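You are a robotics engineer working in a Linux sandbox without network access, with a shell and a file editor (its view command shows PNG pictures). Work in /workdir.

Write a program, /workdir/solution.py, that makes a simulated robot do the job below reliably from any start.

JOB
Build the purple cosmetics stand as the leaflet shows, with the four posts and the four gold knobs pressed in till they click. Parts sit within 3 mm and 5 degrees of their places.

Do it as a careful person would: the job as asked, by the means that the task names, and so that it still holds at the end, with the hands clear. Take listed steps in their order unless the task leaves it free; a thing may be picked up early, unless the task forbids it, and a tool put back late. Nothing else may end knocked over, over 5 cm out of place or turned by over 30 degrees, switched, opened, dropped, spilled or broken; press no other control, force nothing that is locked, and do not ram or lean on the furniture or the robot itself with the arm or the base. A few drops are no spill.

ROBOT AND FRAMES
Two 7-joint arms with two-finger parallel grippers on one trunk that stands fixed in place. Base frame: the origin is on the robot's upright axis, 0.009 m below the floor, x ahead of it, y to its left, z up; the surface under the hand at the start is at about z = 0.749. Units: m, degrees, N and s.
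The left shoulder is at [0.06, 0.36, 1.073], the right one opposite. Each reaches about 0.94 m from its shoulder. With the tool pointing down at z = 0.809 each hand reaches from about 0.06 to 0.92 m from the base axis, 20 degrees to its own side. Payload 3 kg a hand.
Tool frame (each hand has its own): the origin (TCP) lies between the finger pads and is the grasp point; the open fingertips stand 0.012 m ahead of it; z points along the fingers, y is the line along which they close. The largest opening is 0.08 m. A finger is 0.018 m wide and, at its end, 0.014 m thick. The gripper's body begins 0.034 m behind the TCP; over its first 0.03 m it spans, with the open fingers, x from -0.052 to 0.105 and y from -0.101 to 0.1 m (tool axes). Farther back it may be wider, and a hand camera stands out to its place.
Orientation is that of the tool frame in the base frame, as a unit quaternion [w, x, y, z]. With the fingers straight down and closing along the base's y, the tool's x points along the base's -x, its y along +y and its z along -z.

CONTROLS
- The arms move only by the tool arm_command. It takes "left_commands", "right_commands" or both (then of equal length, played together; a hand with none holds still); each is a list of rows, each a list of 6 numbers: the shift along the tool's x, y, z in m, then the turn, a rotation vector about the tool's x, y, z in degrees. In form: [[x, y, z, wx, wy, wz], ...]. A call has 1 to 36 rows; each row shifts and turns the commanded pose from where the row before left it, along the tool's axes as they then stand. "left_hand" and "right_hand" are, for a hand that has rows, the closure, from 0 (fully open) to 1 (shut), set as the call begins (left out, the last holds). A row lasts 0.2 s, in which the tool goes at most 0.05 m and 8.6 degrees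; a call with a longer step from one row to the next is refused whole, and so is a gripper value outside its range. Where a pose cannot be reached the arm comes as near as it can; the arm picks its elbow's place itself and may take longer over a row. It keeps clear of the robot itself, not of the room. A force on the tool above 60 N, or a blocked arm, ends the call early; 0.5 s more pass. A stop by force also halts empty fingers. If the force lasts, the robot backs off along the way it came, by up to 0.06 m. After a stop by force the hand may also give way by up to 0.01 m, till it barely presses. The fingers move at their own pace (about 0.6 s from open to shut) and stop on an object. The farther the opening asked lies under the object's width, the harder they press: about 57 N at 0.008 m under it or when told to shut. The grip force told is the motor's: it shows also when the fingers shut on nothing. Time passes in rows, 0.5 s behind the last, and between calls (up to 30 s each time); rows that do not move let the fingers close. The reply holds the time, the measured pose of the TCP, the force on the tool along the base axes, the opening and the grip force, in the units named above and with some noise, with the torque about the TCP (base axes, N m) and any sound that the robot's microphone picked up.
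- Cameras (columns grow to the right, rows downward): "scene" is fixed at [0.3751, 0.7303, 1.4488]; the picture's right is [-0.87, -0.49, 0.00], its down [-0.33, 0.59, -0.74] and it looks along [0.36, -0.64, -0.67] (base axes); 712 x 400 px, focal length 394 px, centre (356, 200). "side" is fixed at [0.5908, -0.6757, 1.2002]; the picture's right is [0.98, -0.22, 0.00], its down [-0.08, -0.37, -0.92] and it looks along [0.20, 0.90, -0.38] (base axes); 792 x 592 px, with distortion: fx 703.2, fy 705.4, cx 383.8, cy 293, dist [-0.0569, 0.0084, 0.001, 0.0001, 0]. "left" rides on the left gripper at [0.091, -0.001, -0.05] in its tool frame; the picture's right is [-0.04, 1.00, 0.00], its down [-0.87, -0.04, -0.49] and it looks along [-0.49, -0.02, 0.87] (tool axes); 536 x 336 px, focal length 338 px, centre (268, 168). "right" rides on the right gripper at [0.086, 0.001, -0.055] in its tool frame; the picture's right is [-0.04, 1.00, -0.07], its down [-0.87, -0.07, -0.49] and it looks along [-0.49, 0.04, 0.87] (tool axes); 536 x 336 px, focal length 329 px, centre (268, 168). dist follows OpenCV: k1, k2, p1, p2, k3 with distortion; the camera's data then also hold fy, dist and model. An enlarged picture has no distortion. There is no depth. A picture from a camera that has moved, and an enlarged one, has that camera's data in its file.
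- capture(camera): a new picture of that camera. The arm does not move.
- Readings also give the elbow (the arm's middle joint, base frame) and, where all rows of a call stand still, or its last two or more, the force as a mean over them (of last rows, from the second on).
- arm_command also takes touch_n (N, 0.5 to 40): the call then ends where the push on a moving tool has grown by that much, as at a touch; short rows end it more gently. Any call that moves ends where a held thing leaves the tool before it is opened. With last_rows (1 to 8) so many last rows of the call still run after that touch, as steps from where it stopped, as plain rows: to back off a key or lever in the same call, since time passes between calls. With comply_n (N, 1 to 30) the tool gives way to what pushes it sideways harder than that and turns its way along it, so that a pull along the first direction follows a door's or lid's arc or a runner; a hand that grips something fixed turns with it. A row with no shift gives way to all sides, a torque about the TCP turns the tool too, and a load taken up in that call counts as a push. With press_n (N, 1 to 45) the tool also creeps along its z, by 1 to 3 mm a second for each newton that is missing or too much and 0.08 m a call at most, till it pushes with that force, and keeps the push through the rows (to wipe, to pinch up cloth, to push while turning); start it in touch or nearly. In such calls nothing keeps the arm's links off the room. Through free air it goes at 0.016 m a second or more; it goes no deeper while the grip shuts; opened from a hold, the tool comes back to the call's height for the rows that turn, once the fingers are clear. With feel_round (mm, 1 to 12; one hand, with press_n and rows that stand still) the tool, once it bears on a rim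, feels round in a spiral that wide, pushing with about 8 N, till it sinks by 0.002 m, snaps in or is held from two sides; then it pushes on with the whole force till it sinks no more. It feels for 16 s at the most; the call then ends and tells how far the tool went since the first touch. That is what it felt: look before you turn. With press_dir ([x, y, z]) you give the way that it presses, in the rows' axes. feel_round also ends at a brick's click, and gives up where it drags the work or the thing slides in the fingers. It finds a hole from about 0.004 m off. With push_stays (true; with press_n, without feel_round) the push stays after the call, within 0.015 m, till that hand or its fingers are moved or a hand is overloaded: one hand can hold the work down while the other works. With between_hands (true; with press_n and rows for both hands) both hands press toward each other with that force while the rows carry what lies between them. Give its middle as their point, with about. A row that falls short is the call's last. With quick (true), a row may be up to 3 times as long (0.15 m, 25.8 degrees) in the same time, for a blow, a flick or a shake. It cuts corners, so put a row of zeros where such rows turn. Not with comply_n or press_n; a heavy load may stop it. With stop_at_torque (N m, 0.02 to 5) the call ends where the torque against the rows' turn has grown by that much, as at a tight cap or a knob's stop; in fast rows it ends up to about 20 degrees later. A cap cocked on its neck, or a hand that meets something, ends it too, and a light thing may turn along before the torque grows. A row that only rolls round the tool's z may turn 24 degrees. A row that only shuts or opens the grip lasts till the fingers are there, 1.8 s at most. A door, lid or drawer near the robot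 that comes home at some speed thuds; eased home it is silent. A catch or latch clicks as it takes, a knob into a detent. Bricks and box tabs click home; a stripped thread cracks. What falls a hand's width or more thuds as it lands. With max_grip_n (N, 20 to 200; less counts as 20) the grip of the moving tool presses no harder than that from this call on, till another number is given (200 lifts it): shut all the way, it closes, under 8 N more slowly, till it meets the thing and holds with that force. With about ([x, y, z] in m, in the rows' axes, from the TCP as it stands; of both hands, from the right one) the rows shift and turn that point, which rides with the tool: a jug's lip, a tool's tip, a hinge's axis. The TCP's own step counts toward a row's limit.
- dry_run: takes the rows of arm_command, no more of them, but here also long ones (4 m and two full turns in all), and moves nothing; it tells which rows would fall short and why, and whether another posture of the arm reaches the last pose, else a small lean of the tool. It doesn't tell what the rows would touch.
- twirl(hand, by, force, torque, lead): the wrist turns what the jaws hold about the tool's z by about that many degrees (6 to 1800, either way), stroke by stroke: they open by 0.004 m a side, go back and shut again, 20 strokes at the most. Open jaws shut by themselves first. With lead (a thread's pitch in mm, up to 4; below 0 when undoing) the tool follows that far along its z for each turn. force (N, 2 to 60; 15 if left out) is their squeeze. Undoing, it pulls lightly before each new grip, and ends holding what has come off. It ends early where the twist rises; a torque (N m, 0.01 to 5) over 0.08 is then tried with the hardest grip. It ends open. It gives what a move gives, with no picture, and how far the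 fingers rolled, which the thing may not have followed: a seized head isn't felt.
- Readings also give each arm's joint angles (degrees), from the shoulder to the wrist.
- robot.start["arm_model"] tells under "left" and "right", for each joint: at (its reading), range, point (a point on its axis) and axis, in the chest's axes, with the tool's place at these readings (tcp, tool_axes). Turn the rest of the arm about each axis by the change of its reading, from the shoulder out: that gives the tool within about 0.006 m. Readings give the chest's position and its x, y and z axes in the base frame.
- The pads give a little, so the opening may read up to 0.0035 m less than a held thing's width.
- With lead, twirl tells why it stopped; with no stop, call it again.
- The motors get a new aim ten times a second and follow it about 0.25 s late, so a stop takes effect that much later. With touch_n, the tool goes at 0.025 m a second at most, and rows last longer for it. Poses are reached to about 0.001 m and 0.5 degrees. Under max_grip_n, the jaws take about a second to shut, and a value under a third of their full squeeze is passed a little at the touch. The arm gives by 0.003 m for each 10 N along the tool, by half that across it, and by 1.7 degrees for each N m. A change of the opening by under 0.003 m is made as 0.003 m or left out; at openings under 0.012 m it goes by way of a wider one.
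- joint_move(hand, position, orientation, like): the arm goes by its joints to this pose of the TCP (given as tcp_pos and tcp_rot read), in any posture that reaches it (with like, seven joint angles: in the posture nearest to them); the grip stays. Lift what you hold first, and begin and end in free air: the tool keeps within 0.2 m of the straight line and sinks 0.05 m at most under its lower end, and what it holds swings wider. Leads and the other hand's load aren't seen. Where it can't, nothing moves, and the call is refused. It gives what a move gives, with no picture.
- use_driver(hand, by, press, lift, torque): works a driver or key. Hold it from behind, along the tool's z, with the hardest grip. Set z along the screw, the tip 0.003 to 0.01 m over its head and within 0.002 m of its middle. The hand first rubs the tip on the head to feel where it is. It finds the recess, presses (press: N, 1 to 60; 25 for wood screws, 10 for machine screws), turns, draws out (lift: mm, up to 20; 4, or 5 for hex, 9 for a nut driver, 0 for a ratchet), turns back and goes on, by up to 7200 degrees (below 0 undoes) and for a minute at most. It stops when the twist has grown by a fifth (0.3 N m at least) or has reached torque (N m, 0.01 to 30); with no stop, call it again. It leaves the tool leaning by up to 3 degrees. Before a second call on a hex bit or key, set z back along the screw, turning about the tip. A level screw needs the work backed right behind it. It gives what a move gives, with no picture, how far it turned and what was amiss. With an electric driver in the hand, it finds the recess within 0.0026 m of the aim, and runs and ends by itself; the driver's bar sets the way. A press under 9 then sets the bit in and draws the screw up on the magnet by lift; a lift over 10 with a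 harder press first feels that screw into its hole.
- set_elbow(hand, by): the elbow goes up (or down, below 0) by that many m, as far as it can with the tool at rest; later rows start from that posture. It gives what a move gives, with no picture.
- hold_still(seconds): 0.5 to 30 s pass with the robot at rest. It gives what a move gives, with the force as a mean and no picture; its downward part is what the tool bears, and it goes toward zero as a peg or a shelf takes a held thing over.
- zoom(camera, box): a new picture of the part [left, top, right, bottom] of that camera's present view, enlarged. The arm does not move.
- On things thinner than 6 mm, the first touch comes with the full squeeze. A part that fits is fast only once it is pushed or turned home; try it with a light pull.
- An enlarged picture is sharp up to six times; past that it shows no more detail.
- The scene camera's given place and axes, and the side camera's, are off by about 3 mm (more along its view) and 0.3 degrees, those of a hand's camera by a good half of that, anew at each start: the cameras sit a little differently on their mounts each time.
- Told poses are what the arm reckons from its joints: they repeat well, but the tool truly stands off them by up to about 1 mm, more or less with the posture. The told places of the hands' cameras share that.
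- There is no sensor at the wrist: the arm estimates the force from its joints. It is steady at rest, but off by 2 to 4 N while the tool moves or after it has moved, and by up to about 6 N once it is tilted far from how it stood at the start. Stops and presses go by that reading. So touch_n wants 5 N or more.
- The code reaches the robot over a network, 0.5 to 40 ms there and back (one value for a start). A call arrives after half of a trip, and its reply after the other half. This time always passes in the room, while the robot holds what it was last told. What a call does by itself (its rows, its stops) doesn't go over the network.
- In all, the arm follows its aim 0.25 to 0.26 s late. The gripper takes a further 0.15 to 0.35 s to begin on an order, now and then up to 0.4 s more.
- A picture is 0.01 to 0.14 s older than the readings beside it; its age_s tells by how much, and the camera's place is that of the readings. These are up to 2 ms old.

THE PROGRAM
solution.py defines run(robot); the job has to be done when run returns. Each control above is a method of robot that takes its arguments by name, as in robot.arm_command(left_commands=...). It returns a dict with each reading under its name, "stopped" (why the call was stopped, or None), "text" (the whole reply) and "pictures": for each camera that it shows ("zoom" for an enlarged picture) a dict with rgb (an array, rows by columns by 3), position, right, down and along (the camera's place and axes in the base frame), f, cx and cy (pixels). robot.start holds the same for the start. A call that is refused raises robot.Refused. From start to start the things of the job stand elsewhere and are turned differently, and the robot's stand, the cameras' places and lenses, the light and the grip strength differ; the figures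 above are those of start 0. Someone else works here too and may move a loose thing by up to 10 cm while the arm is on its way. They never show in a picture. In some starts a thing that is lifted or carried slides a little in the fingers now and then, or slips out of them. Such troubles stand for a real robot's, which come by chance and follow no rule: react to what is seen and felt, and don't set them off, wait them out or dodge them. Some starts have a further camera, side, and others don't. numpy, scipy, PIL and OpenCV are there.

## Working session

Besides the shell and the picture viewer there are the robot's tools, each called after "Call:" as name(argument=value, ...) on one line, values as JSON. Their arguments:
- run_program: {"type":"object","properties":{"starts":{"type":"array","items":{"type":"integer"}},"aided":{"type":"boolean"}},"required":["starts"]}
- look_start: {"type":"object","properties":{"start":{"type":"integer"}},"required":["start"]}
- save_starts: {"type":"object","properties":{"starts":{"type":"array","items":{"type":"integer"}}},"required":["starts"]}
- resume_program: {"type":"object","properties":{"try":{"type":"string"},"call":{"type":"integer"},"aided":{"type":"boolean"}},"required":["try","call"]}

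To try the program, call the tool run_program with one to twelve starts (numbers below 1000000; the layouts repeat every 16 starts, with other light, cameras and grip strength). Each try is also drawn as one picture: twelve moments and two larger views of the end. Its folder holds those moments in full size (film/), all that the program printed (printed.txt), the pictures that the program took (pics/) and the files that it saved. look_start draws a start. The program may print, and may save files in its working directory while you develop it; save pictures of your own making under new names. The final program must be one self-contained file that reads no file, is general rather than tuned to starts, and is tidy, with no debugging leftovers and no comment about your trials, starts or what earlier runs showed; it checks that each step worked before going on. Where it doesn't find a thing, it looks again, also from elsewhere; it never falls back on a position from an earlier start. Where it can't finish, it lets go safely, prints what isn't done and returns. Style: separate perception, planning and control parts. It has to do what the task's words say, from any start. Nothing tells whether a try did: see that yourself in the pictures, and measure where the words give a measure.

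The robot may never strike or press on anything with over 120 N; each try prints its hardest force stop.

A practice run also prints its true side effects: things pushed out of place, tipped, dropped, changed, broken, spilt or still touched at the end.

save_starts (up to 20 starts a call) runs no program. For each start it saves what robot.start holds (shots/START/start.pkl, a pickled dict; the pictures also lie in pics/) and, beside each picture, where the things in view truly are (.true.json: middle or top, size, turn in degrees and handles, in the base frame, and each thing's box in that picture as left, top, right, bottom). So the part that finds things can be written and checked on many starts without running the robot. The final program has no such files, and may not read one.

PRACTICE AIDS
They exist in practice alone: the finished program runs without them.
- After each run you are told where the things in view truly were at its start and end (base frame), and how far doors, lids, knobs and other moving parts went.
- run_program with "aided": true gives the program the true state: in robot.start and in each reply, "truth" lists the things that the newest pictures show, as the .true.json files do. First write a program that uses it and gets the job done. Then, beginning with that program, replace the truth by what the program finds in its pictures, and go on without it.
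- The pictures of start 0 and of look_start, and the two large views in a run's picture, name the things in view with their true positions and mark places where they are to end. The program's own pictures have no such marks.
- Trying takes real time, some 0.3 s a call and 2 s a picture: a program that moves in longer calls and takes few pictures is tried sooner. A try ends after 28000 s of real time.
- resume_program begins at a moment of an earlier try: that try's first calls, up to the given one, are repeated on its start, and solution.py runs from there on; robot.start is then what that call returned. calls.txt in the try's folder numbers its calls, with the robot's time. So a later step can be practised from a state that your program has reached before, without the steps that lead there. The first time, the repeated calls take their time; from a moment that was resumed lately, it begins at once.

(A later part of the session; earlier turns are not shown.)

```bash
cd /workdir; cat src/e_plan.py
```

```text
# ======================================================================================================
# Planning: viewpoints, grasps and places
# ======================================================================================================

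def thinned(points, count):
    return points[np.random.default_rng(0).permutation(len(points))[:count]]


def widened(points):
    return (thinned(points, 300)[:, None] + grid(*[[-0.014, 0.014]] * 3)).reshape(-1, 3)


def viewpoints(arm, aims, distances, subjects, earlier, terrain, other_arm):
    """Tool poses, best first, from which the camera sees most of the subjects, and not as the earlier views did.

    subjects: pairs of points and of the bodies that may hide them.
    """
    poses = [arm.pose]
    for azimuth, slope in product(np.arange(0, 360, 20) * DEG, np.array([34, 48, 62]) * DEG):
        camera = turn(Z, azimuth) @ turn(Y, slope - np.pi / 2) @ DOWN @ turn(Z, np.pi / 2)
        past_fingers = turn(X, -7 * DEG) @ inverse(arm.mount)
        poses += [shift(aim) @ camera @ shift(-distance * Z) @ past_fingers for aim in aims for distance in distances]
    poses = np.array(poses)
    travel = np.abs(arm.kinematics.way(poses) - arm.kinematics.way(arm.pose)) @ np.repeat([0.15, 0.02], [3, 4])
    cost = 0.2 * arm.kinematics.strain(poses, spare=15 * DEG) + travel + 0.05
    cost[gap_between(arm.kinematics.envelope(poses), other_arm) < 2 * ARM_MARGIN] = np.inf
    cost[lift_needed(arm.kinematics, shift(-0.01 * Z) @ poses, arm.opening, arm.load, terrain) > 0] = np.inf
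    cost[0], options = 0, []
    seen_before = [[(unit(view.eye - points), view.shows(points, hiding)) for view in earlier]
                   for points, hiding in subjects]
    for k in np.flatnonzero(np.isfinite(cost)):
        sight, gains = arm.sight(poses[k]), []
        for (points, hiding), before in zip(subjects, seen_before):
            worth = sight.shows(points, hiding) * ramp(norm(points - sight.eye), 2.2 * max(distances), min(distances))
            for ray, shown in before:
                worth = worth * np.where(shown, 0.1 + 0.7 * ramp(norm(unit(sight.eye - points) - ray), 0, 0.9), 1)
            gains.append(worth.mean())
        options.append((cost[k] - np.mean(np.log(np.add(gains, 0.005))), k))
    return [poses[k] for _, k in sorted(options)]


@dataclass
class Hold:
    """A way to hold a part: the tool's pose in the part's frame, up to a turn about the part's axis."""
    pose: np.ndarray
    width: float
    opening: float
    cost: float


def side_holds(scale, width, first, last, heights, cost):
    """(Pose, width, cost) of the grips that have enough of a round stretch of a part (given in mm) in the pads."""
    axis = np.arange(first + 0.25, last, 0.5)[:, None] * Z * MM * scale
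    half_width, _, _, back, tip = np.array(FINGER[0]) * MM
    for height, pitch, off in product(heights, range(-165, 181, 15), (0, 3, 6, 8.5)):
        pose = shift(np.array([off * np.sign(pitch), 0, height]) * MM) @ turn(Y, pitch * DEG) @ DOWN
        x, _, z = apply(inverse(pose), axis).T
        length = 0.5 * np.sum((np.abs(x) < half_width) & (z > back) & (z < tip))
        if length > 6 and (pitch or not off):
            slant = 0.3 * min(abs(pitch) / 45, 1.2) ** 2
            yield pose, width * MM * scale, cost + slant + 0.06 * off + 0.1 * max(0, 11 - length)


def end_holds(scale):
    """(Pose, width, cost) of the grips on the two ends of a knob."""
    for side, (x, z) in product((1, -1), [(0, 4), (3, 6), (-3, 6), (6, 9), (-6, 9)]):
        pose = shift(KNOB.middle * scale) @ turn(X, side * np.pi / 2) @ shift(np.array([x, 0, -z]) * MM)
        yield pose, 2 * KNOB.middle[2] * scale, 1.1 + (x / 8) ** 2


def wall_holds(scale):
    """(Pose, width, cost) of the grips on a shelf's divider and its walls; the nearer its middle, the better."""
    places = [(0, 0, 90), (0, 28, 90), (0, -28, 90), *product((24, -24), (56, -56), [0]), (94, 0, 90), (-94, 0, 90)]
    for (x, y, yaw), pitch in product(places, span(45, 7.5)):
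        place = np.array([x * scale, y * scale, 23]) * MM
        pose = shift(place) @ turn(Z, yaw * DEG) @ turn(Y, pitch * DEG) @ DOWN
        yield pose, 0.004 * scale, abs(pitch) / 200 + np.hypot(x, y) / 50


@lru_cache(maxsize=None)
def holds(shape, scale):
    """All holds, plainest first."""
    if shape is POST:
        grips = [*side_holds(scale, 11, 106, 146, [106 * scale + 18.5, 106 * scale + 21], 0),
                 *side_holds(scale, 18, 16, 106, [66 * scale], 0.6),
                 *side_holds(scale, 18, 16, 106, np.array([24, 45, 83, 98]) * scale, 1.2)]
    elif shape is KNOB:
        grips = [*side_holds(scale, 22, 0, 16, [16, 18, 13, 10, 7, 3], 0), *end_holds(scale)]
    else:
        grips = wall_holds(scale)
    result = [Hold(pose, width, width + 2 * gap * MM, cost + 0.1 * (8 - gap))
              for (pose, width, cost), gap in product(grips, (8, 3.5))]
    return sorted((hold for hold in result if hand(hold.pose, hold.opening).distance(shape.skin * scale).min() > MM),
                  key=lambda hold: hold.cost)


def same_poses(shape, poses):
    """The poses with all the turns about the shape's axis that leave it alike."""
    turns = turn(Z, np.arange(0, 360, 7.5 if shape.round else 180) * DEG)
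    return (np.reshape(poses, (-1, 1, 4, 4)) @ turns).reshape(-1, 4, 4)


def pose_costs(kinematics, poses, opening, terrain, load=None):
    """For each tool pose, how steep, cramped and far it is; inf where the arm can't be there and rise from there."""
    def cramped(body, margin, penalty):
        return lambda some: np.where(terrain.headroom(apply(some, body.skin), margin * MM) < 1.5 * MM, penalty, 0)

    def awkward(some):
        twist = kinematics.way(some)[:, 6] - kinematics.easy_yaw(origin(some))
        failures = sum(ramp(pose_gap(some, pose), 0.07, 0.02) for pose in kinematics.shunned)
        return kinematics.strain(some) + 0.04 * twist ** 2 + np.interp(failures, [0, 1, 2.2], [0, 0.5, 3], right=np.inf)

    def hemmed_in(some):
        low = np.interp(limb_room(kinematics, some, terrain), [0, 0.03], [1, 0], left=np.inf)
        return low + 0.2 * rising_strain(kinematics, some, opening, load, terrain)

    def crossed(some):
        return np.where(gap_between(kinematics.envelope(some), kinematics.other_parked) < 2 * ARM_MARGIN, np.inf, 0)

    tips, whole = fingers(AT_TOOL, opening), hand(AT_TOOL, opening)
    cost = np.where(lean_of(poses) < 63 * DEG, 0.3 * (lean_of(poses) / (45 * DEG)) ** 2, np.inf)
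    for judge in (cramped(tips, 2, np.inf), cramped(whole, 2, np.inf), awkward, hemmed_in, crossed,
                  cramped(whole, 4, 1.0), cramped(whole, 8, 0.4), cramped(whole, 14, 0.15)):
        able = np.isfinite(cost)
        if able.any():
            cost[able] += judge(poses[able])
    return cost


def as_held(part, hold):
    return replace(part, pose=inverse(hold.pose))


def placings(arm, load, hold, goals, terrain):
    """For each goal, the least cost of having the load (a body in the tool frame) there, and the tool's pose then."""
    poses = same_poses(load.shape, [goal.pose for goal in goals]) @ inverse(load.pose)
    costs = pose_costs(arm.kinematics, poses, hold.opening, terrain, load)
    able, shut = np.flatnonzero(np.isfinite(costs)), fingers(AT_TOOL, hold.width)
    costs[able[terrain.headroom(apply(poses[able], shut.skin), 2 * MM) < -2 * MM]] = np.inf
    costs = costs.reshape(len(goals), -1)
    best = poses.reshape(len(goals), -1, 4, 4)[range(len(goals)), costs.argmin(1)]
    return costs.min(1) + [goal.cost for goal in goals], best


def best_placing(arm, load, hold, goals, terrain):
    """(Cost, tool pose, goal) for the best of the goals."""
    costs, poses = placings(arm, load, hold, goals, terrain)
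    return costs.min(), poses[costs.argmin()], goals[costs.argmin()]


@dataclass
class Goal:
    """A pose for a part: on a seat of the stand, or else set down."""
    pose: np.ndarray
    cost: float = 0.0
    seat: int = None


@dataclass
class Transfer:
    """How a part is to be taken so that it can get to its goal."""
    cost: float
    arm: object
    part: Body
    hold: Hold
    grasp: np.ndarray
    goal: Goal


def plan_transfer(arms, scene, part, goals, limit=np.inf):
    """The best transfer of the part to one of the goals that costs less than the limit, or None."""
    terrain, best = terrain_of(scene, part), None
    for hold, arm in product(holds(part.shape, part.scale) if goals else (), arms):
        if hold.cost < limit and norm(part.centre - arm.kinematics.shoulder) < 1.02:
            cost, grasp, _ = best_placing(arm, as_held(part, hold), hold, [Goal(part.pose)], terrain)
            if hold.cost + cost < limit:
                more, _, goal = best_placing(arm, as_held(part, hold), hold, goals, terrain)
                if hold.cost + cost + more < limit:
                    best = Transfer(hold.cost + cost + more, arm, part, hold, grasp, goal)
                    limit = best.cost - 0.1
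    return best


def seat_goals(scene):
    return [Goal(scene.seat(n).pose, seat=n) for n in scene.due() if n not in scene.seated]


def distances_from(cells):
    return ndimage.distance_transform_edt(~cells) * Terrain.CELL


def crowding(terrain, floor, radius=0.0):
    """A map of how hemmed in a part on this floor is: by anything close to it, and by tall things farther off."""
    low, tall = [distances_from(terrain.height > floor + height) - radius for height in (0.004, 0.07)]
    return ramp(low, 0.05, 0) + 2 * ramp(tall, 0.12, 0)


def overreach(arms):
    """Per arm, a map of how far places are out of its easy reach."""
    return np.array([np.maximum(norm((Terrain.places() - arm.kinematics.shoulder)[..., :2]) - 0.72, 0) for arm in arms])


def free_places(arms, scene, part, terrain):
    """Some roomy places on the board or at its ends for the part, as near to it and to the arms as may be."""
    board, places, far = scene.board, Terrain.places(), overreach(arms)
    floor, radius = ground(board, places), norm(part.shape.skin[:, :2]).max() * part.scale
    beyond = np.any(np.abs(board.local(places)[..., :2]) > BOARD.boxes[0, :2, 1] + (0.18 * part.shape.round, 0), -1)
    inside = distances_from(beyond | (np.abs(inset(board, places)) < Terrain.CELL))
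    cost = crowding(terrain, floor, radius) + ramp(inside - radius, 0.04, 0) + 5 * far.min(0) + 2 * far.max(0)
    cost += 2 * norm((places - part.centre)[..., :2])
    cost[np.minimum(inside, distances_from(terrain.height > floor + 2 * MM)) < 0.6 * radius + 0.01] = np.inf
    chosen = []
    while len(chosen) < 12 and np.isfinite(cost.min()):
        cell = np.unravel_index(cost.argmin(), cost.shape)
        chosen.append((cost[cell], places[cell] + floor[cell] * Z))
        cost[norm(places - places[cell]) < 0.07] = np.inf
    return chosen


RESTING_TILTS = {POST: (0, 90), KNOB: (0, 90), BOTTOM: (0,), TOP: (0,)}


def resting_goals(arms, scene, part, keep_free=()):
    """Free poses for the part to rest in: best upright, else lying."""
    terrain, goals = terrain_of(scene, part).with_bodies(keep_free), []
    for (cost, place), tilt in product(free_places(arms, scene, part, terrain), RESTING_TILTS[part.shape]):
        for yaw in [0] if part.shape.round and not tilt else range(0, 360, 30):
            lying = replace(part, pose=turn(Z, yaw * DEG) @ turn(Y, tilt * DEG))
            lowest = lying.at(part.shape.surface(1.3 * MM))[:, 2].min()
            lying = lying.moved(shift(place - lying.centre * (1, 1, 0) - lowest * Z))
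            if terrain.headroom(lying.skin, 0.008) > -MM:
                goals.append(Goal(lying.pose, cost + tilt / 90))
    return goals


def plan_relay(arms, scene, part, goals):
    """A transfer that sets the part down where it can go on to the goals from, or at least lies more upright."""
    if not plan_transfer(arms, scene, part, [Goal(part.pose)]):
        return None
    terrain, stops = terrain_of(scene, part), resting_goals(arms, scene, part)
    onward = [8 if replace(part, pose=stop.pose).tilt < part.tilt - 15 * DEG else np.inf for stop in stops]
    for hold, arm in product([hold for hold in holds(part.shape, part.scale) if stops and hold.cost < 1.3], arms):
        load = as_held(part, hold)
        cost = hold.cost + best_placing(arm, load, hold, goals, terrain)[0]
        if cost < 3:
            onward = np.minimum(onward, cost + placings(arm, load, hold, stops, terrain)[0])
    stops = [Goal(stop.pose, stop.cost + more) for stop, more in zip(stops, onward) if np.isfinite(more)]
    return plan_transfer(arms, scene, part, stops)


@dataclass
class Drag:
    """A level move of the hand that slides a thing along: gripped, pushed, or with the fingertips on its top."""
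    cost: float
    arm: object
    opening: float
    start: np.ndarray
    move: np.ndarray
    part: Body = None       # the thing, unless it is the stand


FORK, SHUT = 0.012, 0.0     # the openings with which the fingertips push, and bear on a top
DRAG_SHARES = np.linspace(0.1, 1, 10)[:, None]


def free_moves(points, lengths, board, terrain):
    """The level moves of these lengths in which a thing with these points meets nothing and keeps to the ground."""
    ways = heading(bearing(board.pose[:3, 0]) + np.arange(0, 360, 15) * DEG)
    moves = np.concatenate([length * ways for length in lengths])
    rooms = np.array([terrain.headroom(points + (DRAG_SHARES * move)[:, None], 0) for move in moves])
    return moves[np.all((rooms > -0.003) & (rooms < 0.006), 1)]


def helpful_moves(moves, hardship):
    """(Cost, move) for the moves that lessen the hardship, which is a function of the move."""
    gains = hardship(0 * Z) - np.array([hardship(move) + 2 * norm(move) for move in moves])
    return [(-5 * gain, move) for gain, move in zip(gains, moves) if gain > 0.03]


def cheapest_drags(options, shares, terrain, count):
    """The best few of one hand's drags, with the cost of its being at these shares of the way added."""
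    if not options:
        return []
    poses = np.concatenate([shift(shares * drag.move) @ drag.start for drag in options])
    costs = pose_costs(options[0].arm.kinematics, poses, options[0].opening, terrain).reshape(len(options), -1).max(1)
    options = [replace(drag, cost=drag.cost + cost / 4) for drag, cost in zip(options, costs) if np.isfinite(cost)]
    return sorted(options, key=lambda drag: drag.cost)[:count]


def drags(arms, poses, opening, costs, moves, before, after):
    """Each arm's best drag by one of the moves from one of the tool poses. before, after: the terrains."""
    for arm in arms if moves else ():
        first = costs + pose_costs(arm.kinematics, poses, opening, before)
        options = [Drag(cost + first[k] / 2, arm, opening, poses[k], move)
                   for k in np.argsort(first)[:30] if np.isfinite(first[k]) for cost, move in moves]
        yield from cheapest_drags(cheapest_drags(options, DRAG_SHARES[-1:], after, 20), DRAG_SHARES, after, 1)


def pinches(part):
    """(Tool poses, opening, costs) with a knob, however it lies, or the thick of a lying post between the pads."""
    if part.shape is KNOB:
        yaws, sideways, lengthways = range(0, 360, 10), span(6, 3), [0]
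    else:
        yaws, sideways, lengthways = bearing(part.axis) / DEG + np.array([0, 180]), [0], range(-50, 26, 15)
    yaw, pitch, x, z, along = grid(yaws, span(60, 7.5), sideways, [3, 6, 9], lengthways).T
    centred = shift(part.centre + np.outer(along * MM, part.axis)) @ turn(Z, yaw * DEG) @ turn(Y, pitch * DEG) @ DOWN
    return centred @ shift(np.column_stack([x, 0 * x, -z]) * MM), 0.035 * part.scale, (x / 8) ** 2 + (z / 10) ** 2


def fingertip_poses(part, off_middle):
    """Tool poses with the tip of the shut fingers on the part's top, and their costs."""
    points = part.at(part.shape.surface(1.3 * MM))
    top = points[points[:, 2] > points[:, 2].max() - 0.4 * MM].mean(0)
    half_width, _, _, _, tip = FINGER[0]
    yaw, pitch, x, y = grid(range(0, 360, 15), span(45, 15), span(4 * off_middle, 4), span(7 * off_middle, 7)).T
    bearing_spots = np.column_stack([np.where(pitch, -half_width * np.sign(pitch), x), y, 0 * y + tip]) * MM
    poses = shift(top) @ turn(Z, yaw * DEG) @ turn(Y, pitch * DEG) @ DOWN @ shift(-bearing_spots)
    return poses, lean_of(poses) + np.hypot(x, y) / 15


def rubs(arms, knob, moves, terrain):
    """Drags with the fingertips on top of a knob. If it lies, it is only rolled, or it would take a shelf along."""
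    poses, costs = fingertip_poses(knob, off_middle=True)
    moves = [(cost, move) for cost, move in moves if abs(knob.axis @ unit(move)) < 0.2]
    return drags(arms, poses, SHUT, costs + 1.5 + 3 * np.sin(knob.tilt), moves, terrain, terrain)


def pushes(arms, part, points, moves, terrain):
    """Drags with the fingertips behind these points of a part, as low as they can go."""
    yaw, pitch = grid(range(0, 360, 90), span(45, 7.5)).T * DEG
    for cost, move in moves:
        poses, way = turn(Z, bearing(move) + yaw) @ turn(Y, pitch) @ DOWN, unit(move)
        tips = apply(poses, fingers(AT_TOOL, FORK).skin)
        lowest = tips[..., 2].min(1)
        ends = np.where((tips[..., 2] < lowest[:, None] + 0.015)[..., None], tips, np.nan)
        places = points.mean(0) - np.nanmean(ends, 1)
        places += np.outer(np.min(points @ way) - np.nanmax(ends @ way, 1) - places @ way - 0.003, way)
        swept = tips + places[:, None] + np.vstack([0 * Z, DRAG_SHARES * move])[:, None, None]
        places[:, 2] += 0.0025 - terrain.headroom(swept, 2 * MM).min(0)
        costs = np.interp(points[:, 2].max() - lowest - places[:, 2], [0.003, 0.012], [3, 1.5], left=np.inf)
        costs[part.distance(tips + places[:, None]).min(1) < MM] = np.inf
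        yield from drags(arms, shift(places) @ poses, FORK, costs, [(cost, move + 0.003 * way)], terrain, terrain)


def obstruction(arms, part, stand, around):
    """A function of the stand's move: how much it would then keep the arms from the part. stand, around: terrains."""
    poses, opening, costs = pinches(part)
    crowded, reaches = crowding(stand, part.skin[:, 2].min()), []
    for arm in arms:
        cost = costs + pose_costs(arm.kinematics, poses, opening, around)
        for k in thinned(np.flatnonzero(cost < cost.min() + 2), 60):
            forearm = limb_underside(arm.kinematics, poses[k, None])[0] - 0.02 * Z
            reaches.append((cost[k], np.vstack([thinned(hand(poses[k], opening).skin, 1500), forearm])))

    def hardship(move):
        ease = sum(np.exp(-cost) for cost, points in reaches if stand.headroom(points - move, 0.014) > 0)
        return 0.4 * crowded[Terrain.cells(part.skin - move)].mean() - 0.15 * np.log(ease + 0.001)

    return hardship


def stand_drags(arms, scene, part):
    """Drags of the stand, by its upper shelf, out of the way to a part that lies beside it; it may brush that part."""
    bottom, roofed = scene.bottom, TOP_SEAT in scene.seated
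    stand = Terrain(0).with_bodies([bottom, *map(scene.seat, scene.seated)])
    around = terrain_of(scene, part, bottom, *scene.seated)
    core = part.centre + np.outer(span(part.shape.middle[2] - 0.008, 0.005), part.axis)
    moves = [move for move in free_moves(bottom.skin, np.arange(0.02, 0.21, 0.02), scene.board, around)
             if inset(scene.board, bottom.skin + move).min() > -0.004
             and bottom.distance(core - (DRAG_SHARES * move)[:, None]).min() > 0.004]
    moves = helpful_moves(moves, obstruction(arms, part, stand, around))
    poses, widths, costs = map(np.array, zip(*wall_holds(bottom.scale)))
    poses = np.concatenate(same_poses(TOP, (scene.seat(TOP_SEAT) if roofed else bottom).pose)[:, None] @ poses)
    before, after = terrain_of(scene, TOP_SEAT if roofed else bottom), around.with_bodies([part])
    return drags(arms, poses, widths[0] + 0.016, np.tile(costs, 2) + 1, moves, before, after)


def part_drags(arms, scene, part):
    """Drags after which a knob, or an end of a post, lies nearer or more in the open."""
    terrain, skin = terrain_of(scene, part), part.at(part.shape.surface(5 * MM))
    hardship = crowding(terrain, skin[:, 2].min()) + 900 * overreach(arms).min(0) ** 3
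    along = (skin - part.centre) @ part.axis
    for points in [skin] if part.shape is KNOB else [skin[along > 0.045], skin[along < -0.045]]:
        core = points - 0.2 * (points - points.mean(0)) * (1, 1, 0)
        moves = helpful_moves(free_moves(core, (0.02, 0.04, 0.07), scene.board, terrain),
                              lambda move: hardship[Terrain.cells(points + move)].mean())
        yield from pushes(arms, part, points, moves, terrain)
        if part.shape is KNOB:
            yield from drags(arms, *pinches(part), moves, terrain, terrain)
            yield from rubs(arms, part, moves, terrain)


def plan_drag(arms, scene, part):
    """The best drag, of the part or of the stand, that makes the part easier to take; or None."""
    options = [replace(drag, part=part) for drag in part_drags(arms, scene, part)]
    if part.skin[:, 2].max() < top_of(scene.board) + 0.031:
        options += stand_drags(arms, scene, part)
    return min(options, key=lambda drag: drag.cost, default=None)


def building_sites(arms, scene):
    """Poses for the bottom shelf, best first: wholly on the board, clear of the loose parts, in reach, and near."""
    bottom, board = scene.bottom, scene.board
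    moves = grid(span(0.2, 0.01), span(0.2, 0.01), span(np.pi / 2, 10 * DEG))
    feet = (origin(bottom.pose) + moves) * (1, 1, 0) + top_of(board) * Z
    poses = shift(feet) @ turn(Z, bearing(bottom.pose[:3, 0]) + moves[:, 2])
    sockets = apply(poses, np.column_stack([CORNERS, np.zeros(4)]) * MM * bottom.scale)
    stays = ~moves.any(1) & (bottom.tilt < 1.5 * DEG)
    fits = inset(board, sockets).min(1) > np.where(stays, 0.01, 0.018)
    moves, poses, sockets, stays = moves[fits], poses[fits], sockets[fits], stays[fits]
    cost = np.where(stays, 0, 1.5 + 2 * norm(moves[:, :2]) + 0.15 * np.abs(moves[:, 2]))
    cost += ramp(board.local(sockets)[..., 1].max(1), 0.11, 0.15)
    half_size = BOTTOM.skin.max(0)[:2] * bottom.scale
    for body in scene.bodies(bottom, scene.leaflet):
        outside = np.abs(apply(inverse(poses), thinned(body.skin, 300))[..., :2]) - half_size
        gap = norm(np.maximum(outside, 0)).min(1)
        if body.shape is KNOB:
            cost += 0.5 * ramp(gap, 0.06, 0.035)
        else:
            cost[~stays & (gap < (0.025 if body.shape is POST else 0.01))] = np.inf
            cost += 0.2 * ramp(gap, 0.05, 0.01)
        if body.shape is not RINGS:
            ends = origin(poses)[:, None] if body.shape is TOP else sockets
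            far = [[ramp(norm((points - arm.kinematics.shoulder)[..., :2]), 0.74, 1.0) ** 2
                    for points in (ends, body.centre)] for arm in arms]
            cost += 3 * np.min([there.mean(1) + here for there, here in far], 0)
    return [Goal(poses[k], cost[k]) for k in np.argsort(cost)[:400] if np.isfinite(cost[k])]


def plan_clearing(arms, scene, site):
    """A transfer that takes away a knob which lies on the site or would be hard to take beside the stand, or None."""
    knobs = [body for body in scene.loose if body.shape is KNOB]
    built = replace(scene, bottom=replace(scene.bottom, pose=site), seated=set(range(TOP_SEAT + 1)), loose=knobs)
    seats = [Goal(built.seat(n).pose) for n in KNOB_SEATS]
    for knob in knobs:
        gap = built.bottom.distance(knob.centre)
        if gap < 0.02 or (gap < 0.06 and not plan_transfer(arms, built, knob, seats, limit=3)):
            goals = [goal for goal in resting_goals(arms, scene, knob, built.bodies(*knobs))
                     if built.bottom.distance(replace(knob, pose=goal.pose).centre) > 0.07]
            transfer = plan_transfer(arms, scene, knob, goals)
            if transfer:
                return transfer
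    return None


def plan_press(arms, scene, seat):
    """(Arm, tool pose) with the shut fingers' tip on top of the seat's part, or None."""
    poses, plain = fingertip_poses(scene.seat(seat), off_middle=False)
    costs = plain + [pose_costs(arm.kinematics, poses, SHUT, terrain_of(scene, seat)) for arm in arms]
    which, k = np.unravel_index(costs.argmin(), costs.shape)
    return (arms[which], poses[k]) if np.isfinite(costs.min()) else None
```

```bash
cd /workdir; cat dev/dropsim.py; cat dev/ps.sh; cat dev/traytest.py; cat dev/mk.sh
```

```text
# planning-only simulation of dropped parts: dropsim.py from to [kinds]
from plansim import *
def dropped(seed,kind):
    g=np.random.default_rng(seed+1000); u=g.uniform; sc=layout(seed); b=Sim(sc); b.site_ready=True
    sites=building_sites(b.arms,sc); sc.bottom=replace(sc.bottom,pose=sites[0].pose)
    sc.loose=[p for p in sc.loose if p.shape is not KNOB or sc.bottom.distance(p.centre)>.04]
    if kind=='p':
        k=g.integers(0,4); sc.seated=set(g.permutation(4)[:k].tolist()); posts=[p for p in sc.loose if p.shape is POST]
        for p in posts: sc.loose.remove(p)
        sc.seated=set(g.permutation(4)[:3].tolist()); shape=POST; tilt=90
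    else:
        sc.seated=set(range(5))|set((5+g.permutation(4)[:3]).tolist()); sc.loose=[]; shape=KNOB; tilt=g.choice([0,90,90,90,90,150.5,180])
    sc.home=set(sc.seated); b.clicked=set(sc.seated); s=sc.board.scale
    while True:
        body=Body(shape,turn(Z,u(0,7))@turn(Y,tilt*DEG),s); body=body.moved(shift(-body.centre*(1,1,0)-Z*body.at(shape.surface(1.3*MM))[:,2].min()))
        if kind=='t': p=sc.seat(4).at(np.array([u(-80,80),u(-45,45),4.3])*MM)
        else:
            p=sc.bottom.centre+heading(u(0,7))*u(.08,.2) if u()<.6 else sc.board.at(np.array([u(0,380),u(-230,170),0])*MM)
            p[2]=ground(sc.board,p)
        body=body.moved(shift(p)); obs=sc.bodies()+[sc.board]; pts=lambda b:b.at(shape.surface(2.5*MM))+.0004*Z
        free=lambda b:all(o.distance(pts(b)).min()>0 for o in obs) and sc.board.local(pts(b))[:,1].max()<.165 and (kind=='t' or ground(sc.board,b.centre)==p[2])
        if not free(body) or (kind!='t' and np.all(np.abs(sc.bottom.local(body.centre)[:2])<(.096,.058))): continue
        w=heading(bearing(body.axis)+np.pi/2 if tilt==90 else u(0,7))
        if w@(sc.bottom.centre-body.centre)<0 and kind!='t' and u()<.7: w=-w
        for _ in range(int(u(0,120))):
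            if not free(body.moved(shift(w*MM))): break
            body=body.moved(shift(w*MM))
        sc.loose.append(squared(body,sc.board)); return b,sc.loose[-1]
if __name__=='__main__':
  for seed in range(int(sys.argv[1]),int(sys.argv[2])):
    for kind in sys.argv[3]:
        b,p=dropped(seed,kind); sc=b.scene; t=time.time(); n=len(b.undone())
        info='t%d gap%.0f board%s r%.2f'%(p.tilt/DEG+.5,1000*sc.bottom.distance(p.skin).min(),(sc.board.local(p.centre)[:2]*1000).round().astype(int).tolist(),norm((p.centre-b.nearest(p).kinematics.shoulder)[:2]))+(' in%s'%(sc.bottom.local(p.centre)[:2]*1000).round() if kind=='t' else '')
        try:
            for _ in range(16):
                if len(b.undone())==n: b.attempt(b.step)
        except KeyboardInterrupt: pass
        print(seed,kind,'FAIL' if len(b.undone())==n else 'ok','%ds'%(time.time()-t),info,' '.join(b.log),flush=True)
#!/bin/bash
cd /workdir; m=$(( ($1+$2)/2 )); (OMP_NUM_THREADS=1 python dev/plansim.py $1 $m $3 > /tmp/a.txt 2>&1 & OMP_NUM_THREADS=1 python dev/plansim.py $m $2 $3 > /tmp/b.txt 2>&1; wait); cat /tmp/a.txt /tmp/b.txt | sed 's/np.float64//g' | grep -E "${G:-FAIL|<|nudge|rror}" | cut -c1-260; cat /tmp/a.txt /tmp/b.txt | grep -c ' ok '
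def setup(b, trials, seed):
    g = np.random.default_rng(seed); left = [trials]; deliver = b.deliver; globals()['PATIENCE'] = 22 * trials
    def dropping(arm):
        if b.transfer.goal.seat is None or not left[0]: return deliver(arm)
        left[0] -= 1; tray = b.scene.seat(TOP_SEAT)
        for _ in range(200):
            p = tray.at(np.array([g.choice([-76, -18, 18, 76]), g.choice([-38, 38]), 45]) * MM)
            pose = turn(heading(g.uniform(0, 7)), g.uniform(30, 45) * DEG) @ turn(Z, g.uniform(0, 7)) @ DOWN
            pose = shift(p - arm.load.moved(pose).centre) @ pose
            if arm.load.moved(pose).tilt > 35 * DEG and pose_costs(arm.kinematics, pose[None], 0.04, terrain_of(b.scene), arm.load)[0] < 2: break
        b.descend(arm, pose); print('TEST DROP', (tray.local(p) * 1000).round(), _N[0])
        arm.command([STILL] * 3, **{arm.side + '_hand': 0.5}); arm.load = None; b.in_doubt = True
        for a in b.arms: a.kinematics.shunned.clear()
    b.deliver = dropping
    attempt = b.attempt; fails = [0]
    def counting(action, *a):
        ok = attempt(action, *a); fails[0] += not ok
        if fails[0] > 7: raise SystemExit
        return ok
    b.attempt = counting
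#!/bin/bash
cd /workdir; (cat src/*.py; if [ -n "$1" ]; then echo "DROPS = $1"; fi; cat dev/rec.py) > solution.py; python dev/lint.py && cd /tmp && python /workdir/solution.py && wc -l /workdir/src/*.py | tail -1; date
```

```bash
cd /workdir; pkill -f dropsim; cp -r src bak/src_ctx8; timeout 560 dev/ps.sh 0 24; dev/mk.sh
```

```text
7 ok 36s Lb*:4.6/l0 nudgeR/l30/70mm 
8 ok 64s Lk*:1.1/l0 Rb*:4.7/l7 nudgeR/l45/70mm Rk:2.8/l30 
24
  2406 total
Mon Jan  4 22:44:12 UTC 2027
```

Call:
run_program(starts=[4804,4805,4806,4807,4808,4809,4810,4811,4812,4813,4814,4815])

```text
start 4804: the simulator could not run this start; take another

start 4805: the program ran to its end; ended at 679 s after 381 calls; force stops 0; side effects: none; picture: runs/044_start4805/film.png
truly, at the start (base frame, m): bottom shelf middle [0.748, -0.117, 0.776], turned 83.0 degrees; top shelf middle [0.789, 0.087, 0.776], turned -179.0 degrees; stand post middle [0.752, -0.263, 0.836], turned 80.0 degrees; stand post middle [0.809, -0.285, 0.836], turned -77.0 degrees; stand post middle [0.739, -0.357, 0.836], turned 9.0 degrees; stand post middle [0.824, -0.366, 0.836], turned -34.0 degrees; post knob middle [0.661, -0.268, 0.772], turned 49.0 degrees; post knob middle [0.784, -0.372, 0.772], turned 135.0 degrees; post knob middle [0.703, -0.291, 0.772], turned -45.0 degrees; post knob middle [0.595, -0.3, 0.772], turned -165.0 degrees
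truly, at the end (base frame, m): bottom shelf middle [0.749, -0.117, 0.776], turned 83.0 degrees; top shelf middle [0.749, -0.117, 0.902], turned -97.0 degrees; stand post middle [0.704, -0.013, 0.853], turned 132.0 degrees; stand post middle [0.795, -0.22, 0.853], turned -73.0 degrees; stand post middle [0.68, -0.206, 0.853], turned 27.0 degrees; stand post middle [0.819, -0.028, 0.853], turned -49.0 degrees; post knob middle [0.704, -0.013, 0.932], turned 19.0 degrees; post knob middle [0.819, -0.028, 0.932], turned 83.0 degrees; post knob middle [0.795, -0.22, 0.932], turned -52.0 degrees; post knob middle [0.68, -0.206, 0.932], turned -143.0 degrees
The stand is built.

start 4806: the program ran to its end; ended at 822 s after 432 calls; force stops 0; side effects: none; picture: runs/044_start4806/film.png
truly, at the start (base frame, m): bottom shelf middle [0.779, -0.005, 0.765], turned -92.0 degrees; top shelf middle [0.756, 0.225, 0.765], turned 20.0 degrees; stand post middle [0.771, -0.189, 0.825], turned -22.0 degrees; stand post middle [0.86, -0.206, 0.825], turned 152.0 degrees; stand post middle [0.761, -0.239, 0.825], turned -146.0 degrees; stand post middle [0.831, -0.25, 0.825], turned -59.0 degrees; post knob middle [0.678, -0.255, 0.761], turned 114.0 degrees; post knob middle [0.614, -0.12, 0.761], turned 75.0 degrees; post knob middle [0.598, -0.007, 0.761], turned 114.0 degrees; post knob middle [0.624, -0.305, 0.761], turned -62.0 degrees; stand board middle [0.764, -0.024, 0.748], turned -88.0 degrees
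truly, at the end (base frame, m): bottom shelf middle [0.721, -0.024, 0.765], turned -62.0 degrees; top shelf middle [0.722, -0.024, 0.891], turned -62.0 degrees; stand post middle [0.716, -0.136, 0.841], turned -15.0 degrees; stand post middle [0.727, 0.088, 0.841], turned 136.0 degrees; stand post middle [0.625, 0.034, 0.841], turned -118.0 degrees; stand post middle [0.817, -0.083, 0.841], turned -55.0 degrees; post knob middle [0.817, -0.083, 0.92], turned 30.0 degrees; post knob middle [0.716, -0.136, 0.92], turned 103.0 degrees; post knob middle [0.727, 0.088, 0.92], turned 128.0 degrees; post knob middle [0.625, 0.034, 0.92], turned -101.0 degrees
Setback: the post slipped out of the right hand.
The stand is built.

start 4807: the program ran to its end; ended at 742 s after 417 calls; force stops 0; side effects: none; picture: runs/044_start4807/film.png
truly, at the start (base frame, m): bottom shelf middle [0.707, -0.26, 0.771], turned -30.0 degrees; top shelf middle [0.792, -0.035, 0.771], turned 146.0 degrees; stand post middle [0.669, -0.411, 0.829], turned 144.0 degrees; stand post middle [0.742, -0.388, 0.829], turned -13.0 degrees; stand post middle [0.667, -0.452, 0.829], turned 175.0 degrees; stand post middle [0.726, -0.459, 0.829], turned 116.0 degrees; post knob middle [0.577, -0.166, 0.767], turned -112.0 degrees; post knob middle [0.554, -0.538, 0.753], turned -12.0 degrees; post knob middle [0.663, -0.58, 0.753], turned 180.0 degrees; post knob middle [0.627, -0.482, 0.767], turned 27.0 degrees; stand board middle [0.72, -0.228, 0.754], turned -103.0 degrees
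truly, at the end (base frame, m): bottom shelf middle [0.71, -0.263, 0.771], turned -28.0 degrees; top shelf middle [0.71, -0.263, 0.894], turned 152.0 degrees; stand post middle [0.766, -0.357, 0.846], turned 147.0 degrees; stand post middle [0.6, -0.267, 0.846], turned 28.0 degrees; stand post middle [0.654, -0.169, 0.846], turned -87.0 degrees; stand post middle [0.82, -0.258, 0.846], turned 133.0 degrees; post knob middle [0.654, -0.169, 0.922], turned -173.0 degrees; post knob middle [0.6, -0.267, 0.922], turned 42.0 degrees; post knob middle [0.819, -0.258, 0.922], turned -156.0 degrees; post knob middle [0.766, -0.357, 0.922], turned 43.0 degrees
Setback: the post slipped out of the right hand.
The stand is built.

start 4808: the program ran to its end; ended at 780 s after 417 calls; force stops 0; side effects: none; picture: runs/044_start4808/film.png
truly, at the start (base frame, m): bottom shelf middle [0.767, 0.058, 0.767], turned 50.0 degrees; top shelf middle [0.779, 0.305, 0.767], turned 29.0 degrees; stand post middle [0.788, -0.101, 0.825], turned 58.0 degrees; stand post middle [0.868, -0.095, 0.825], turned -106.0 degrees; stand post middle [0.794, -0.171, 0.825], turned 67.0 degrees; stand post middle [0.881, -0.189, 0.825], turned 156.0 degrees; post knob middle [0.639, -0.176, 0.763], turned 110.0 degrees; post knob middle [0.731, -0.203, 0.763], turned -40.0 degrees; post knob middle [0.798, -0.233, 0.749], turned -70.0 degrees; post knob middle [0.754, -0.259, 0.749], turned -165.0 degrees; stand board middle [0.776, 0.058, 0.75], turned -86.0 degrees
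truly, at the end (base frame, m): bottom shelf middle [0.698, 0.029, 0.767], turned 100.0 degrees; top shelf middle [0.698, 0.029, 0.889], turned 100.0 degrees; stand post middle [0.658, -0.073, 0.841], turned 58.0 degrees; stand post middle [0.738, 0.131, 0.841], turned -97.0 degrees; stand post middle [0.627, 0.112, 0.841], turned 94.0 degrees; stand post middle [0.769, -0.055, 0.841], turned -146.0 degrees; post knob middle [0.627, 0.112, 0.918], turned 165.0 degrees; post knob middle [0.658, -0.073, 0.918], turned -32.0 degrees; post knob middle [0.738, 0.131, 0.918], turned -121.0 degrees; post knob middle [0.769, -0.055, 0.918], turned -164.0 degrees
The stand is built.

start 4809: the program ran to its end; ended at 775 s after 435 calls; force stops 0; side effects: none; picture: runs/044_start4809/film.png
truly, at the start (base frame, m): bottom shelf middle [0.621, -0.102, 0.775], turned -4.0 degrees; top shelf middle [0.662, 0.211, 0.775], turned 143.0 degrees; stand post middle [0.692, -0.24, 0.836], turned 58.0 degrees; stand post middle [0.8, -0.235, 0.836], turned -25.0 degrees; stand post middle [0.695, -0.32, 0.836], turned -125.0 degrees; stand post middle [0.797, -0.308, 0.836], turned -89.0 degrees; post knob middle [0.632, -0.343, 0.771], turned 78.0 degrees; post knob middle [0.547, -0.216, 0.771], turned -129.0 degrees; post knob middle [0.586, -0.25, 0.771], turned 50.0 degrees; post knob middle [0.824, -0.326, 0.771], turned 162.0 degrees; stand board middle [0.724, -0.065, 0.758], turned -92.0 degrees
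truly, at the end (base frame, m): bottom shelf middle [0.678, -0.086, 0.775], turned -4.0 degrees; top shelf middle [0.679, -0.086, 0.902], turned 176.0 degrees; stand post middle [0.772, -0.151, 0.852], turned 72.0 degrees; stand post middle [0.78, -0.035, 0.852], turned -27.0 degrees; stand post middle [0.585, -0.021, 0.852], turned -91.0 degrees; stand post middle [0.577, -0.137, 0.852], turned -73.0 degrees; post knob middle [0.585, -0.021, 0.932], turned 60.0 degrees; post knob middle [0.772, -0.151, 0.932], turned -178.0 degrees; post knob middle [0.78, -0.035, 0.932], turned -30.0 degrees; post knob middle [0.577, -0.137, 0.932], turned -104.0 degrees
The stand is built.

start 4810: the program ran to its end; ended at 734 s after 421 calls; force stops 0; side effects: none; picture: runs/044_start4810/film.png
truly, at the start (base frame, m): bottom shelf middle [0.667, -0.019, 0.764], turned -12.0 degrees; top shelf middle [0.672, 0.219, 0.764], turned -170.0 degrees; stand post middle [0.703, -0.125, 0.82], turned 98.0 degrees; stand post middle [0.799, -0.127, 0.82], turned 43.0 degrees; stand post middle [0.746, -0.188, 0.82], turned 61.0 degrees; stand post middle [0.786, -0.187, 0.82], turned 138.0 degrees; post knob middle [0.659, -0.22, 0.76], turned -94.0 degrees; post knob middle [0.907, -0.262, 0.746], turned -129.0 degrees; post knob middle [0.627, -0.145, 0.76], turned 108.0 degrees; post knob middle [0.691, -0.241, 0.76], turned -65.0 degrees; stand board middle [0.707, 0.019, 0.747], turned -84.0 degrees
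truly, at the end (base frame, m): bottom shelf middle [0.67, -0.02, 0.764], turned -12.0 degrees; top shelf middle [0.67, -0.02, 0.881], turned 167.0 degrees; stand post middle [0.593, 0.052, 0.835], turned 118.0 degrees; stand post middle [0.77, 0.013, 0.835], turned -2.0 degrees; stand post middle [0.746, -0.092, 0.835], turned 95.0 degrees; stand post middle [0.57, -0.053, 0.835], turned 156.0 degrees; post knob middle [0.746, -0.092, 0.908], turned -151.0 degrees; post knob middle [0.77, 0.013, 0.908], turned -147.0 degrees; post knob middle [0.593, 0.052, 0.908], turned 126.0 degrees; post knob middle [0.57, -0.053, 0.908], turned -48.0 degrees
The stand is built.

start 4811: the program ran to its end; ended at 1261 s after 602 calls; force stops 0; side effects: none; picture: runs/044_start4811/film.png
truly, at the start (base frame, m): bottom shelf middle [0.784, -0.051, 0.761], turned -135.0 degrees; top shelf middle [0.753, 0.211, 0.761], turned 47.0 degrees; stand post middle [0.759, -0.187, 0.817], turned 77.0 degrees; stand post middle [0.859, -0.195, 0.817], turned -126.0 degrees; stand post middle [0.761, -0.277, 0.817], turned 60.0 degrees; stand post middle [0.854, -0.264, 0.817], turned -64.0 degrees; post knob middle [0.611, -0.233, 0.757], turned -154.0 degrees; post knob middle [0.891, -0.267, 0.757], turned -71.0 degrees; post knob middle [0.628, -0.068, 0.757], turned 153.0 degrees; post knob middle [0.707, -0.352, 0.744], turned 87.0 degrees; stand board middle [0.771, -0.054, 0.745], turned -93.0 degrees
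truly, at the end (base frame, m): bottom shelf middle [0.703, -0.046, 0.761], turned 95.0 degrees; top shelf middle [0.703, -0.046, 0.879], turned -85.0 degrees; stand post middle [0.765, -0.133, 0.833], turned 102.0 degrees; stand post middle [0.642, 0.04, 0.833], turned -119.0 degrees; stand post middle [0.657, -0.142, 0.833], turned 76.0 degrees; stand post middle [0.75, 0.049, 0.833], turned -44.0 degrees; post knob middle [0.765, -0.133, 0.907], turned 144.0 degrees; post knob middle [0.642, 0.04, 0.907], turned -19.0 degrees; post knob middle [0.75, 0.049, 0.907], turned 101.0 degrees; post knob middle [0.657, -0.142, 0.907], turned 84.0 degrees
Setback: the post slipped out of the right hand.
Setback: the post slipped out of the right hand.
Setback: the post slipped out of the right hand.
Setback: the top shelf slipped out of the left hand.
The stand is built.

start 4812: the program ran to its end; ended at 689 s after 378 calls; force stops 0; side effects: none; picture: runs/044_start4812/film.png
truly, at the start (base frame, m): bottom shelf middle [0.681, -0.156, 0.779], turned -106.0 degrees; top shelf middle [0.749, 0.047, 0.779], turned -4.0 degrees; stand post middle [0.715, -0.365, 0.839], turned -140.0 degrees; stand post middle [0.796, -0.348, 0.839], turned -83.0 degrees; stand post middle [0.706, -0.409, 0.839], turned 83.0 degrees; stand post middle [0.8, -0.4, 0.839], turned 36.0 degrees; post knob middle [0.563, -0.269, 0.775], turned 41.0 degrees; post knob middle [0.843, -0.446, 0.775], turned -111.0 degrees; post knob middle [0.62, -0.376, 0.775], turned -65.0 degrees; post knob middle [0.528, -0.473, 0.761], turned 133.0 degrees; stand board middle [0.733, -0.175, 0.762], turned -97.0 degrees; perfume box middle [0.671, -0.746, 0.768],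 turned -144.0 degrees
truly, at the end (base frame, m): bottom shelf middle [0.684, -0.156, 0.779], turned -106.0 degrees; top shelf middle [0.684, -0.156, 0.905], turned 74.0 degrees; stand post middle [0.712, -0.265, 0.855], turned -135.0 degrees; stand post middle [0.766, -0.08, 0.855], turned -81.0 degrees; stand post middle [0.656, -0.048, 0.855], turned 119.0 degrees; stand post middle [0.602, -0.233, 0.855], turned 47.0 degrees; post knob middle [0.766, -0.08, 0.933], turned 63.0 degrees; post knob middle [0.712, -0.265, 0.933], turned -75.0 degrees; post knob middle [0.656, -0.048, 0.933], turned -96.0 degrees; post knob middle [0.602, -0.233, 0.933], turned 162.0 degrees; perfume box middle [0.671, -0.746, 0.768], turned -144.0 degrees
The stand is built.

start 4813: the program ran to its end; ended at 1002 s after 516 calls; force stops 0; side effects: none; picture: runs/044_start4813/film.png
truly, at the start (base frame, m): bottom shelf middle [0.744, -0.098, 0.771], turned -29.0 degrees; top shelf middle [0.737, 0.168, 0.771], turned -136.0 degrees; stand post middle [0.734, -0.251, 0.831], turned -8.0 degrees; stand post middle [0.835, -0.26, 0.831], turned -114.0 degrees; stand post middle [0.754, -0.307, 0.831], turned 52.0 degrees; stand post middle [0.836, -0.305, 0.831], turned -108.0 degrees; post knob middle [0.624, -0.383, 0.753], turned 133.0 degrees; post knob middle [0.708, -0.377, 0.753], turned -172.0 degrees; post knob middle [0.647, -0.29, 0.767], turned 174.0 degrees; post knob middle [0.584, -0.149, 0.767], turned 28.0 degrees
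truly, at the end (base frame, m): bottom shelf middle [0.741, -0.099, 0.771], turned -29.0 degrees; top shelf middle [0.741, -0.098, 0.896], turned -29.0 degrees; stand post middle [0.629, -0.102, 0.847], turned 11.0 degrees; stand post middle [0.854, -0.095, 0.847], turned -159.0 degrees; stand post middle [0.685, -0.002, 0.847], turned 76.0 degrees; stand post middle [0.798, -0.196, 0.847], turned -153.0 degrees; post knob middle [0.798, -0.196, 0.925], turned 60.0 degrees; post knob middle [0.854, -0.095, 0.925], turned 126.0 degrees; post knob middle [0.685, -0.002, 0.925], turned 120.0 degrees; post knob middle [0.629, -0.102, 0.925], turned -58.0 degrees
Setback: the post slipped out of the right hand.
Setback: the knob slipped out of the right hand.
The stand is built.

start 4814: the program ran to its end; ended at 795 s after 425 calls; force stops 0; side effects: none; picture: runs/044_start4814/film.png
truly, at the start (base frame, m): bottom shelf middle [0.685, -0.033, 0.776], turned -175.0 degrees; top shelf middle [0.654, 0.169, 0.776], turned -48.0 degrees; stand post middle [0.753, -0.262, 0.834], turned 21.0 degrees; stand post middle [0.827, -0.224, 0.834], turned 131.0 degrees; stand post middle [0.729, -0.329, 0.834], turned 76.0 degrees; stand post middle [0.795, -0.308, 0.834], turned 20.0 degrees; post knob middle [0.71, -0.398, 0.758], turned -174.0 degrees; post knob middle [0.664, -0.392, 0.758], turned 34.0 degrees; post knob middle [0.574, -0.315, 0.772], turned -111.0 degrees; post knob middle [0.607, -0.21, 0.772], turned 108.0 degrees; stand board middle [0.763, -0.08, 0.759], turned -96.0 degrees
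truly, at the end (base frame, m): bottom shelf middle [0.719, -0.094, 0.776], turned 114.0 degrees; top shelf middle [0.719, -0.094, 0.898], turned -66.0 degrees; stand post middle [0.707, -0.202, 0.85], turned 28.0 degrees; stand post middle [0.809, -0.156, 0.85], turned 140.0 degrees; stand post middle [0.63, -0.031, 0.85], turned 110.0 degrees; stand post middle [0.731, 0.015, 0.85], turned 34.0 degrees; post knob middle [0.809, -0.156, 0.926], turned 150.0 degrees; post knob middle [0.707, -0.202, 0.926], turned 66.0 degrees; post knob middle [0.63, -0.031, 0.926], turned -64.0 degrees; post knob middle [0.731, 0.015, 0.926], turned 43.0 degrees; perfume box middle [0.695, -0.664, 0.764], turned -101.0 degrees
The stand is built.

start 4815: the program ran to its end; ended at 873 s after 466 calls; force stops 0; side effects: none; picture: runs/044_start4815/film.png
truly, at the start (base frame, m): bottom shelf middle [0.629, -0.061, 0.769], turned 97.0 degrees; top shelf middle [0.73, 0.177, 0.769], turned -167.0 degrees; stand post middle [0.709, -0.277, 0.826], turned -135.0 degrees; stand post middle [0.791, -0.241, 0.826], turned 160.0 degrees; stand post middle [0.67, -0.308, 0.826], turned -22.0 degrees; stand post middle [0.772, -0.307, 0.826], turned 147.0 degrees; post knob middle [0.607, -0.436, 0.751], turned 51.0 degrees; post knob middle [0.633, -0.34, 0.765], turned -89.0 degrees; post knob middle [0.748, -0.128, 0.765], turned -174.0 degrees; post knob middle [0.778, -0.45, 0.751], turned -6.0 degrees; stand board middle [0.74, -0.099, 0.752], turned -102.0 degrees
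truly, at the end (base frame, m): bottom shelf middle [0.663, -0.07, 0.769], turned 78.0 degrees; top shelf middle [0.663, -0.071, 0.889], turned -102.0 degrees; stand post middle [0.629, 0.031, 0.842], turned -114.0 degrees; stand post middle [0.736, 0.008, 0.842], turned 152.0 degrees; stand post middle [0.697, -0.172, 0.842], turned -15.0 degrees; stand post middle [0.59, -0.149, 0.842], turned 167.0 degrees; post knob middle [0.697, -0.172, 0.916], turned 91.0 degrees; post knob middle [0.736, 0.008, 0.916], turned -142.0 degrees; post knob middle [0.629, 0.031, 0.916], turned 121.0 degrees; post knob middle [0.59, -0.149, 0.916], turned 27.0 degrees; perfume box middle [0.657, -0.74, 0.759], turned -73.0 degrees
Setback: the right hand did not get hold of the knob.
The stand is built.
```

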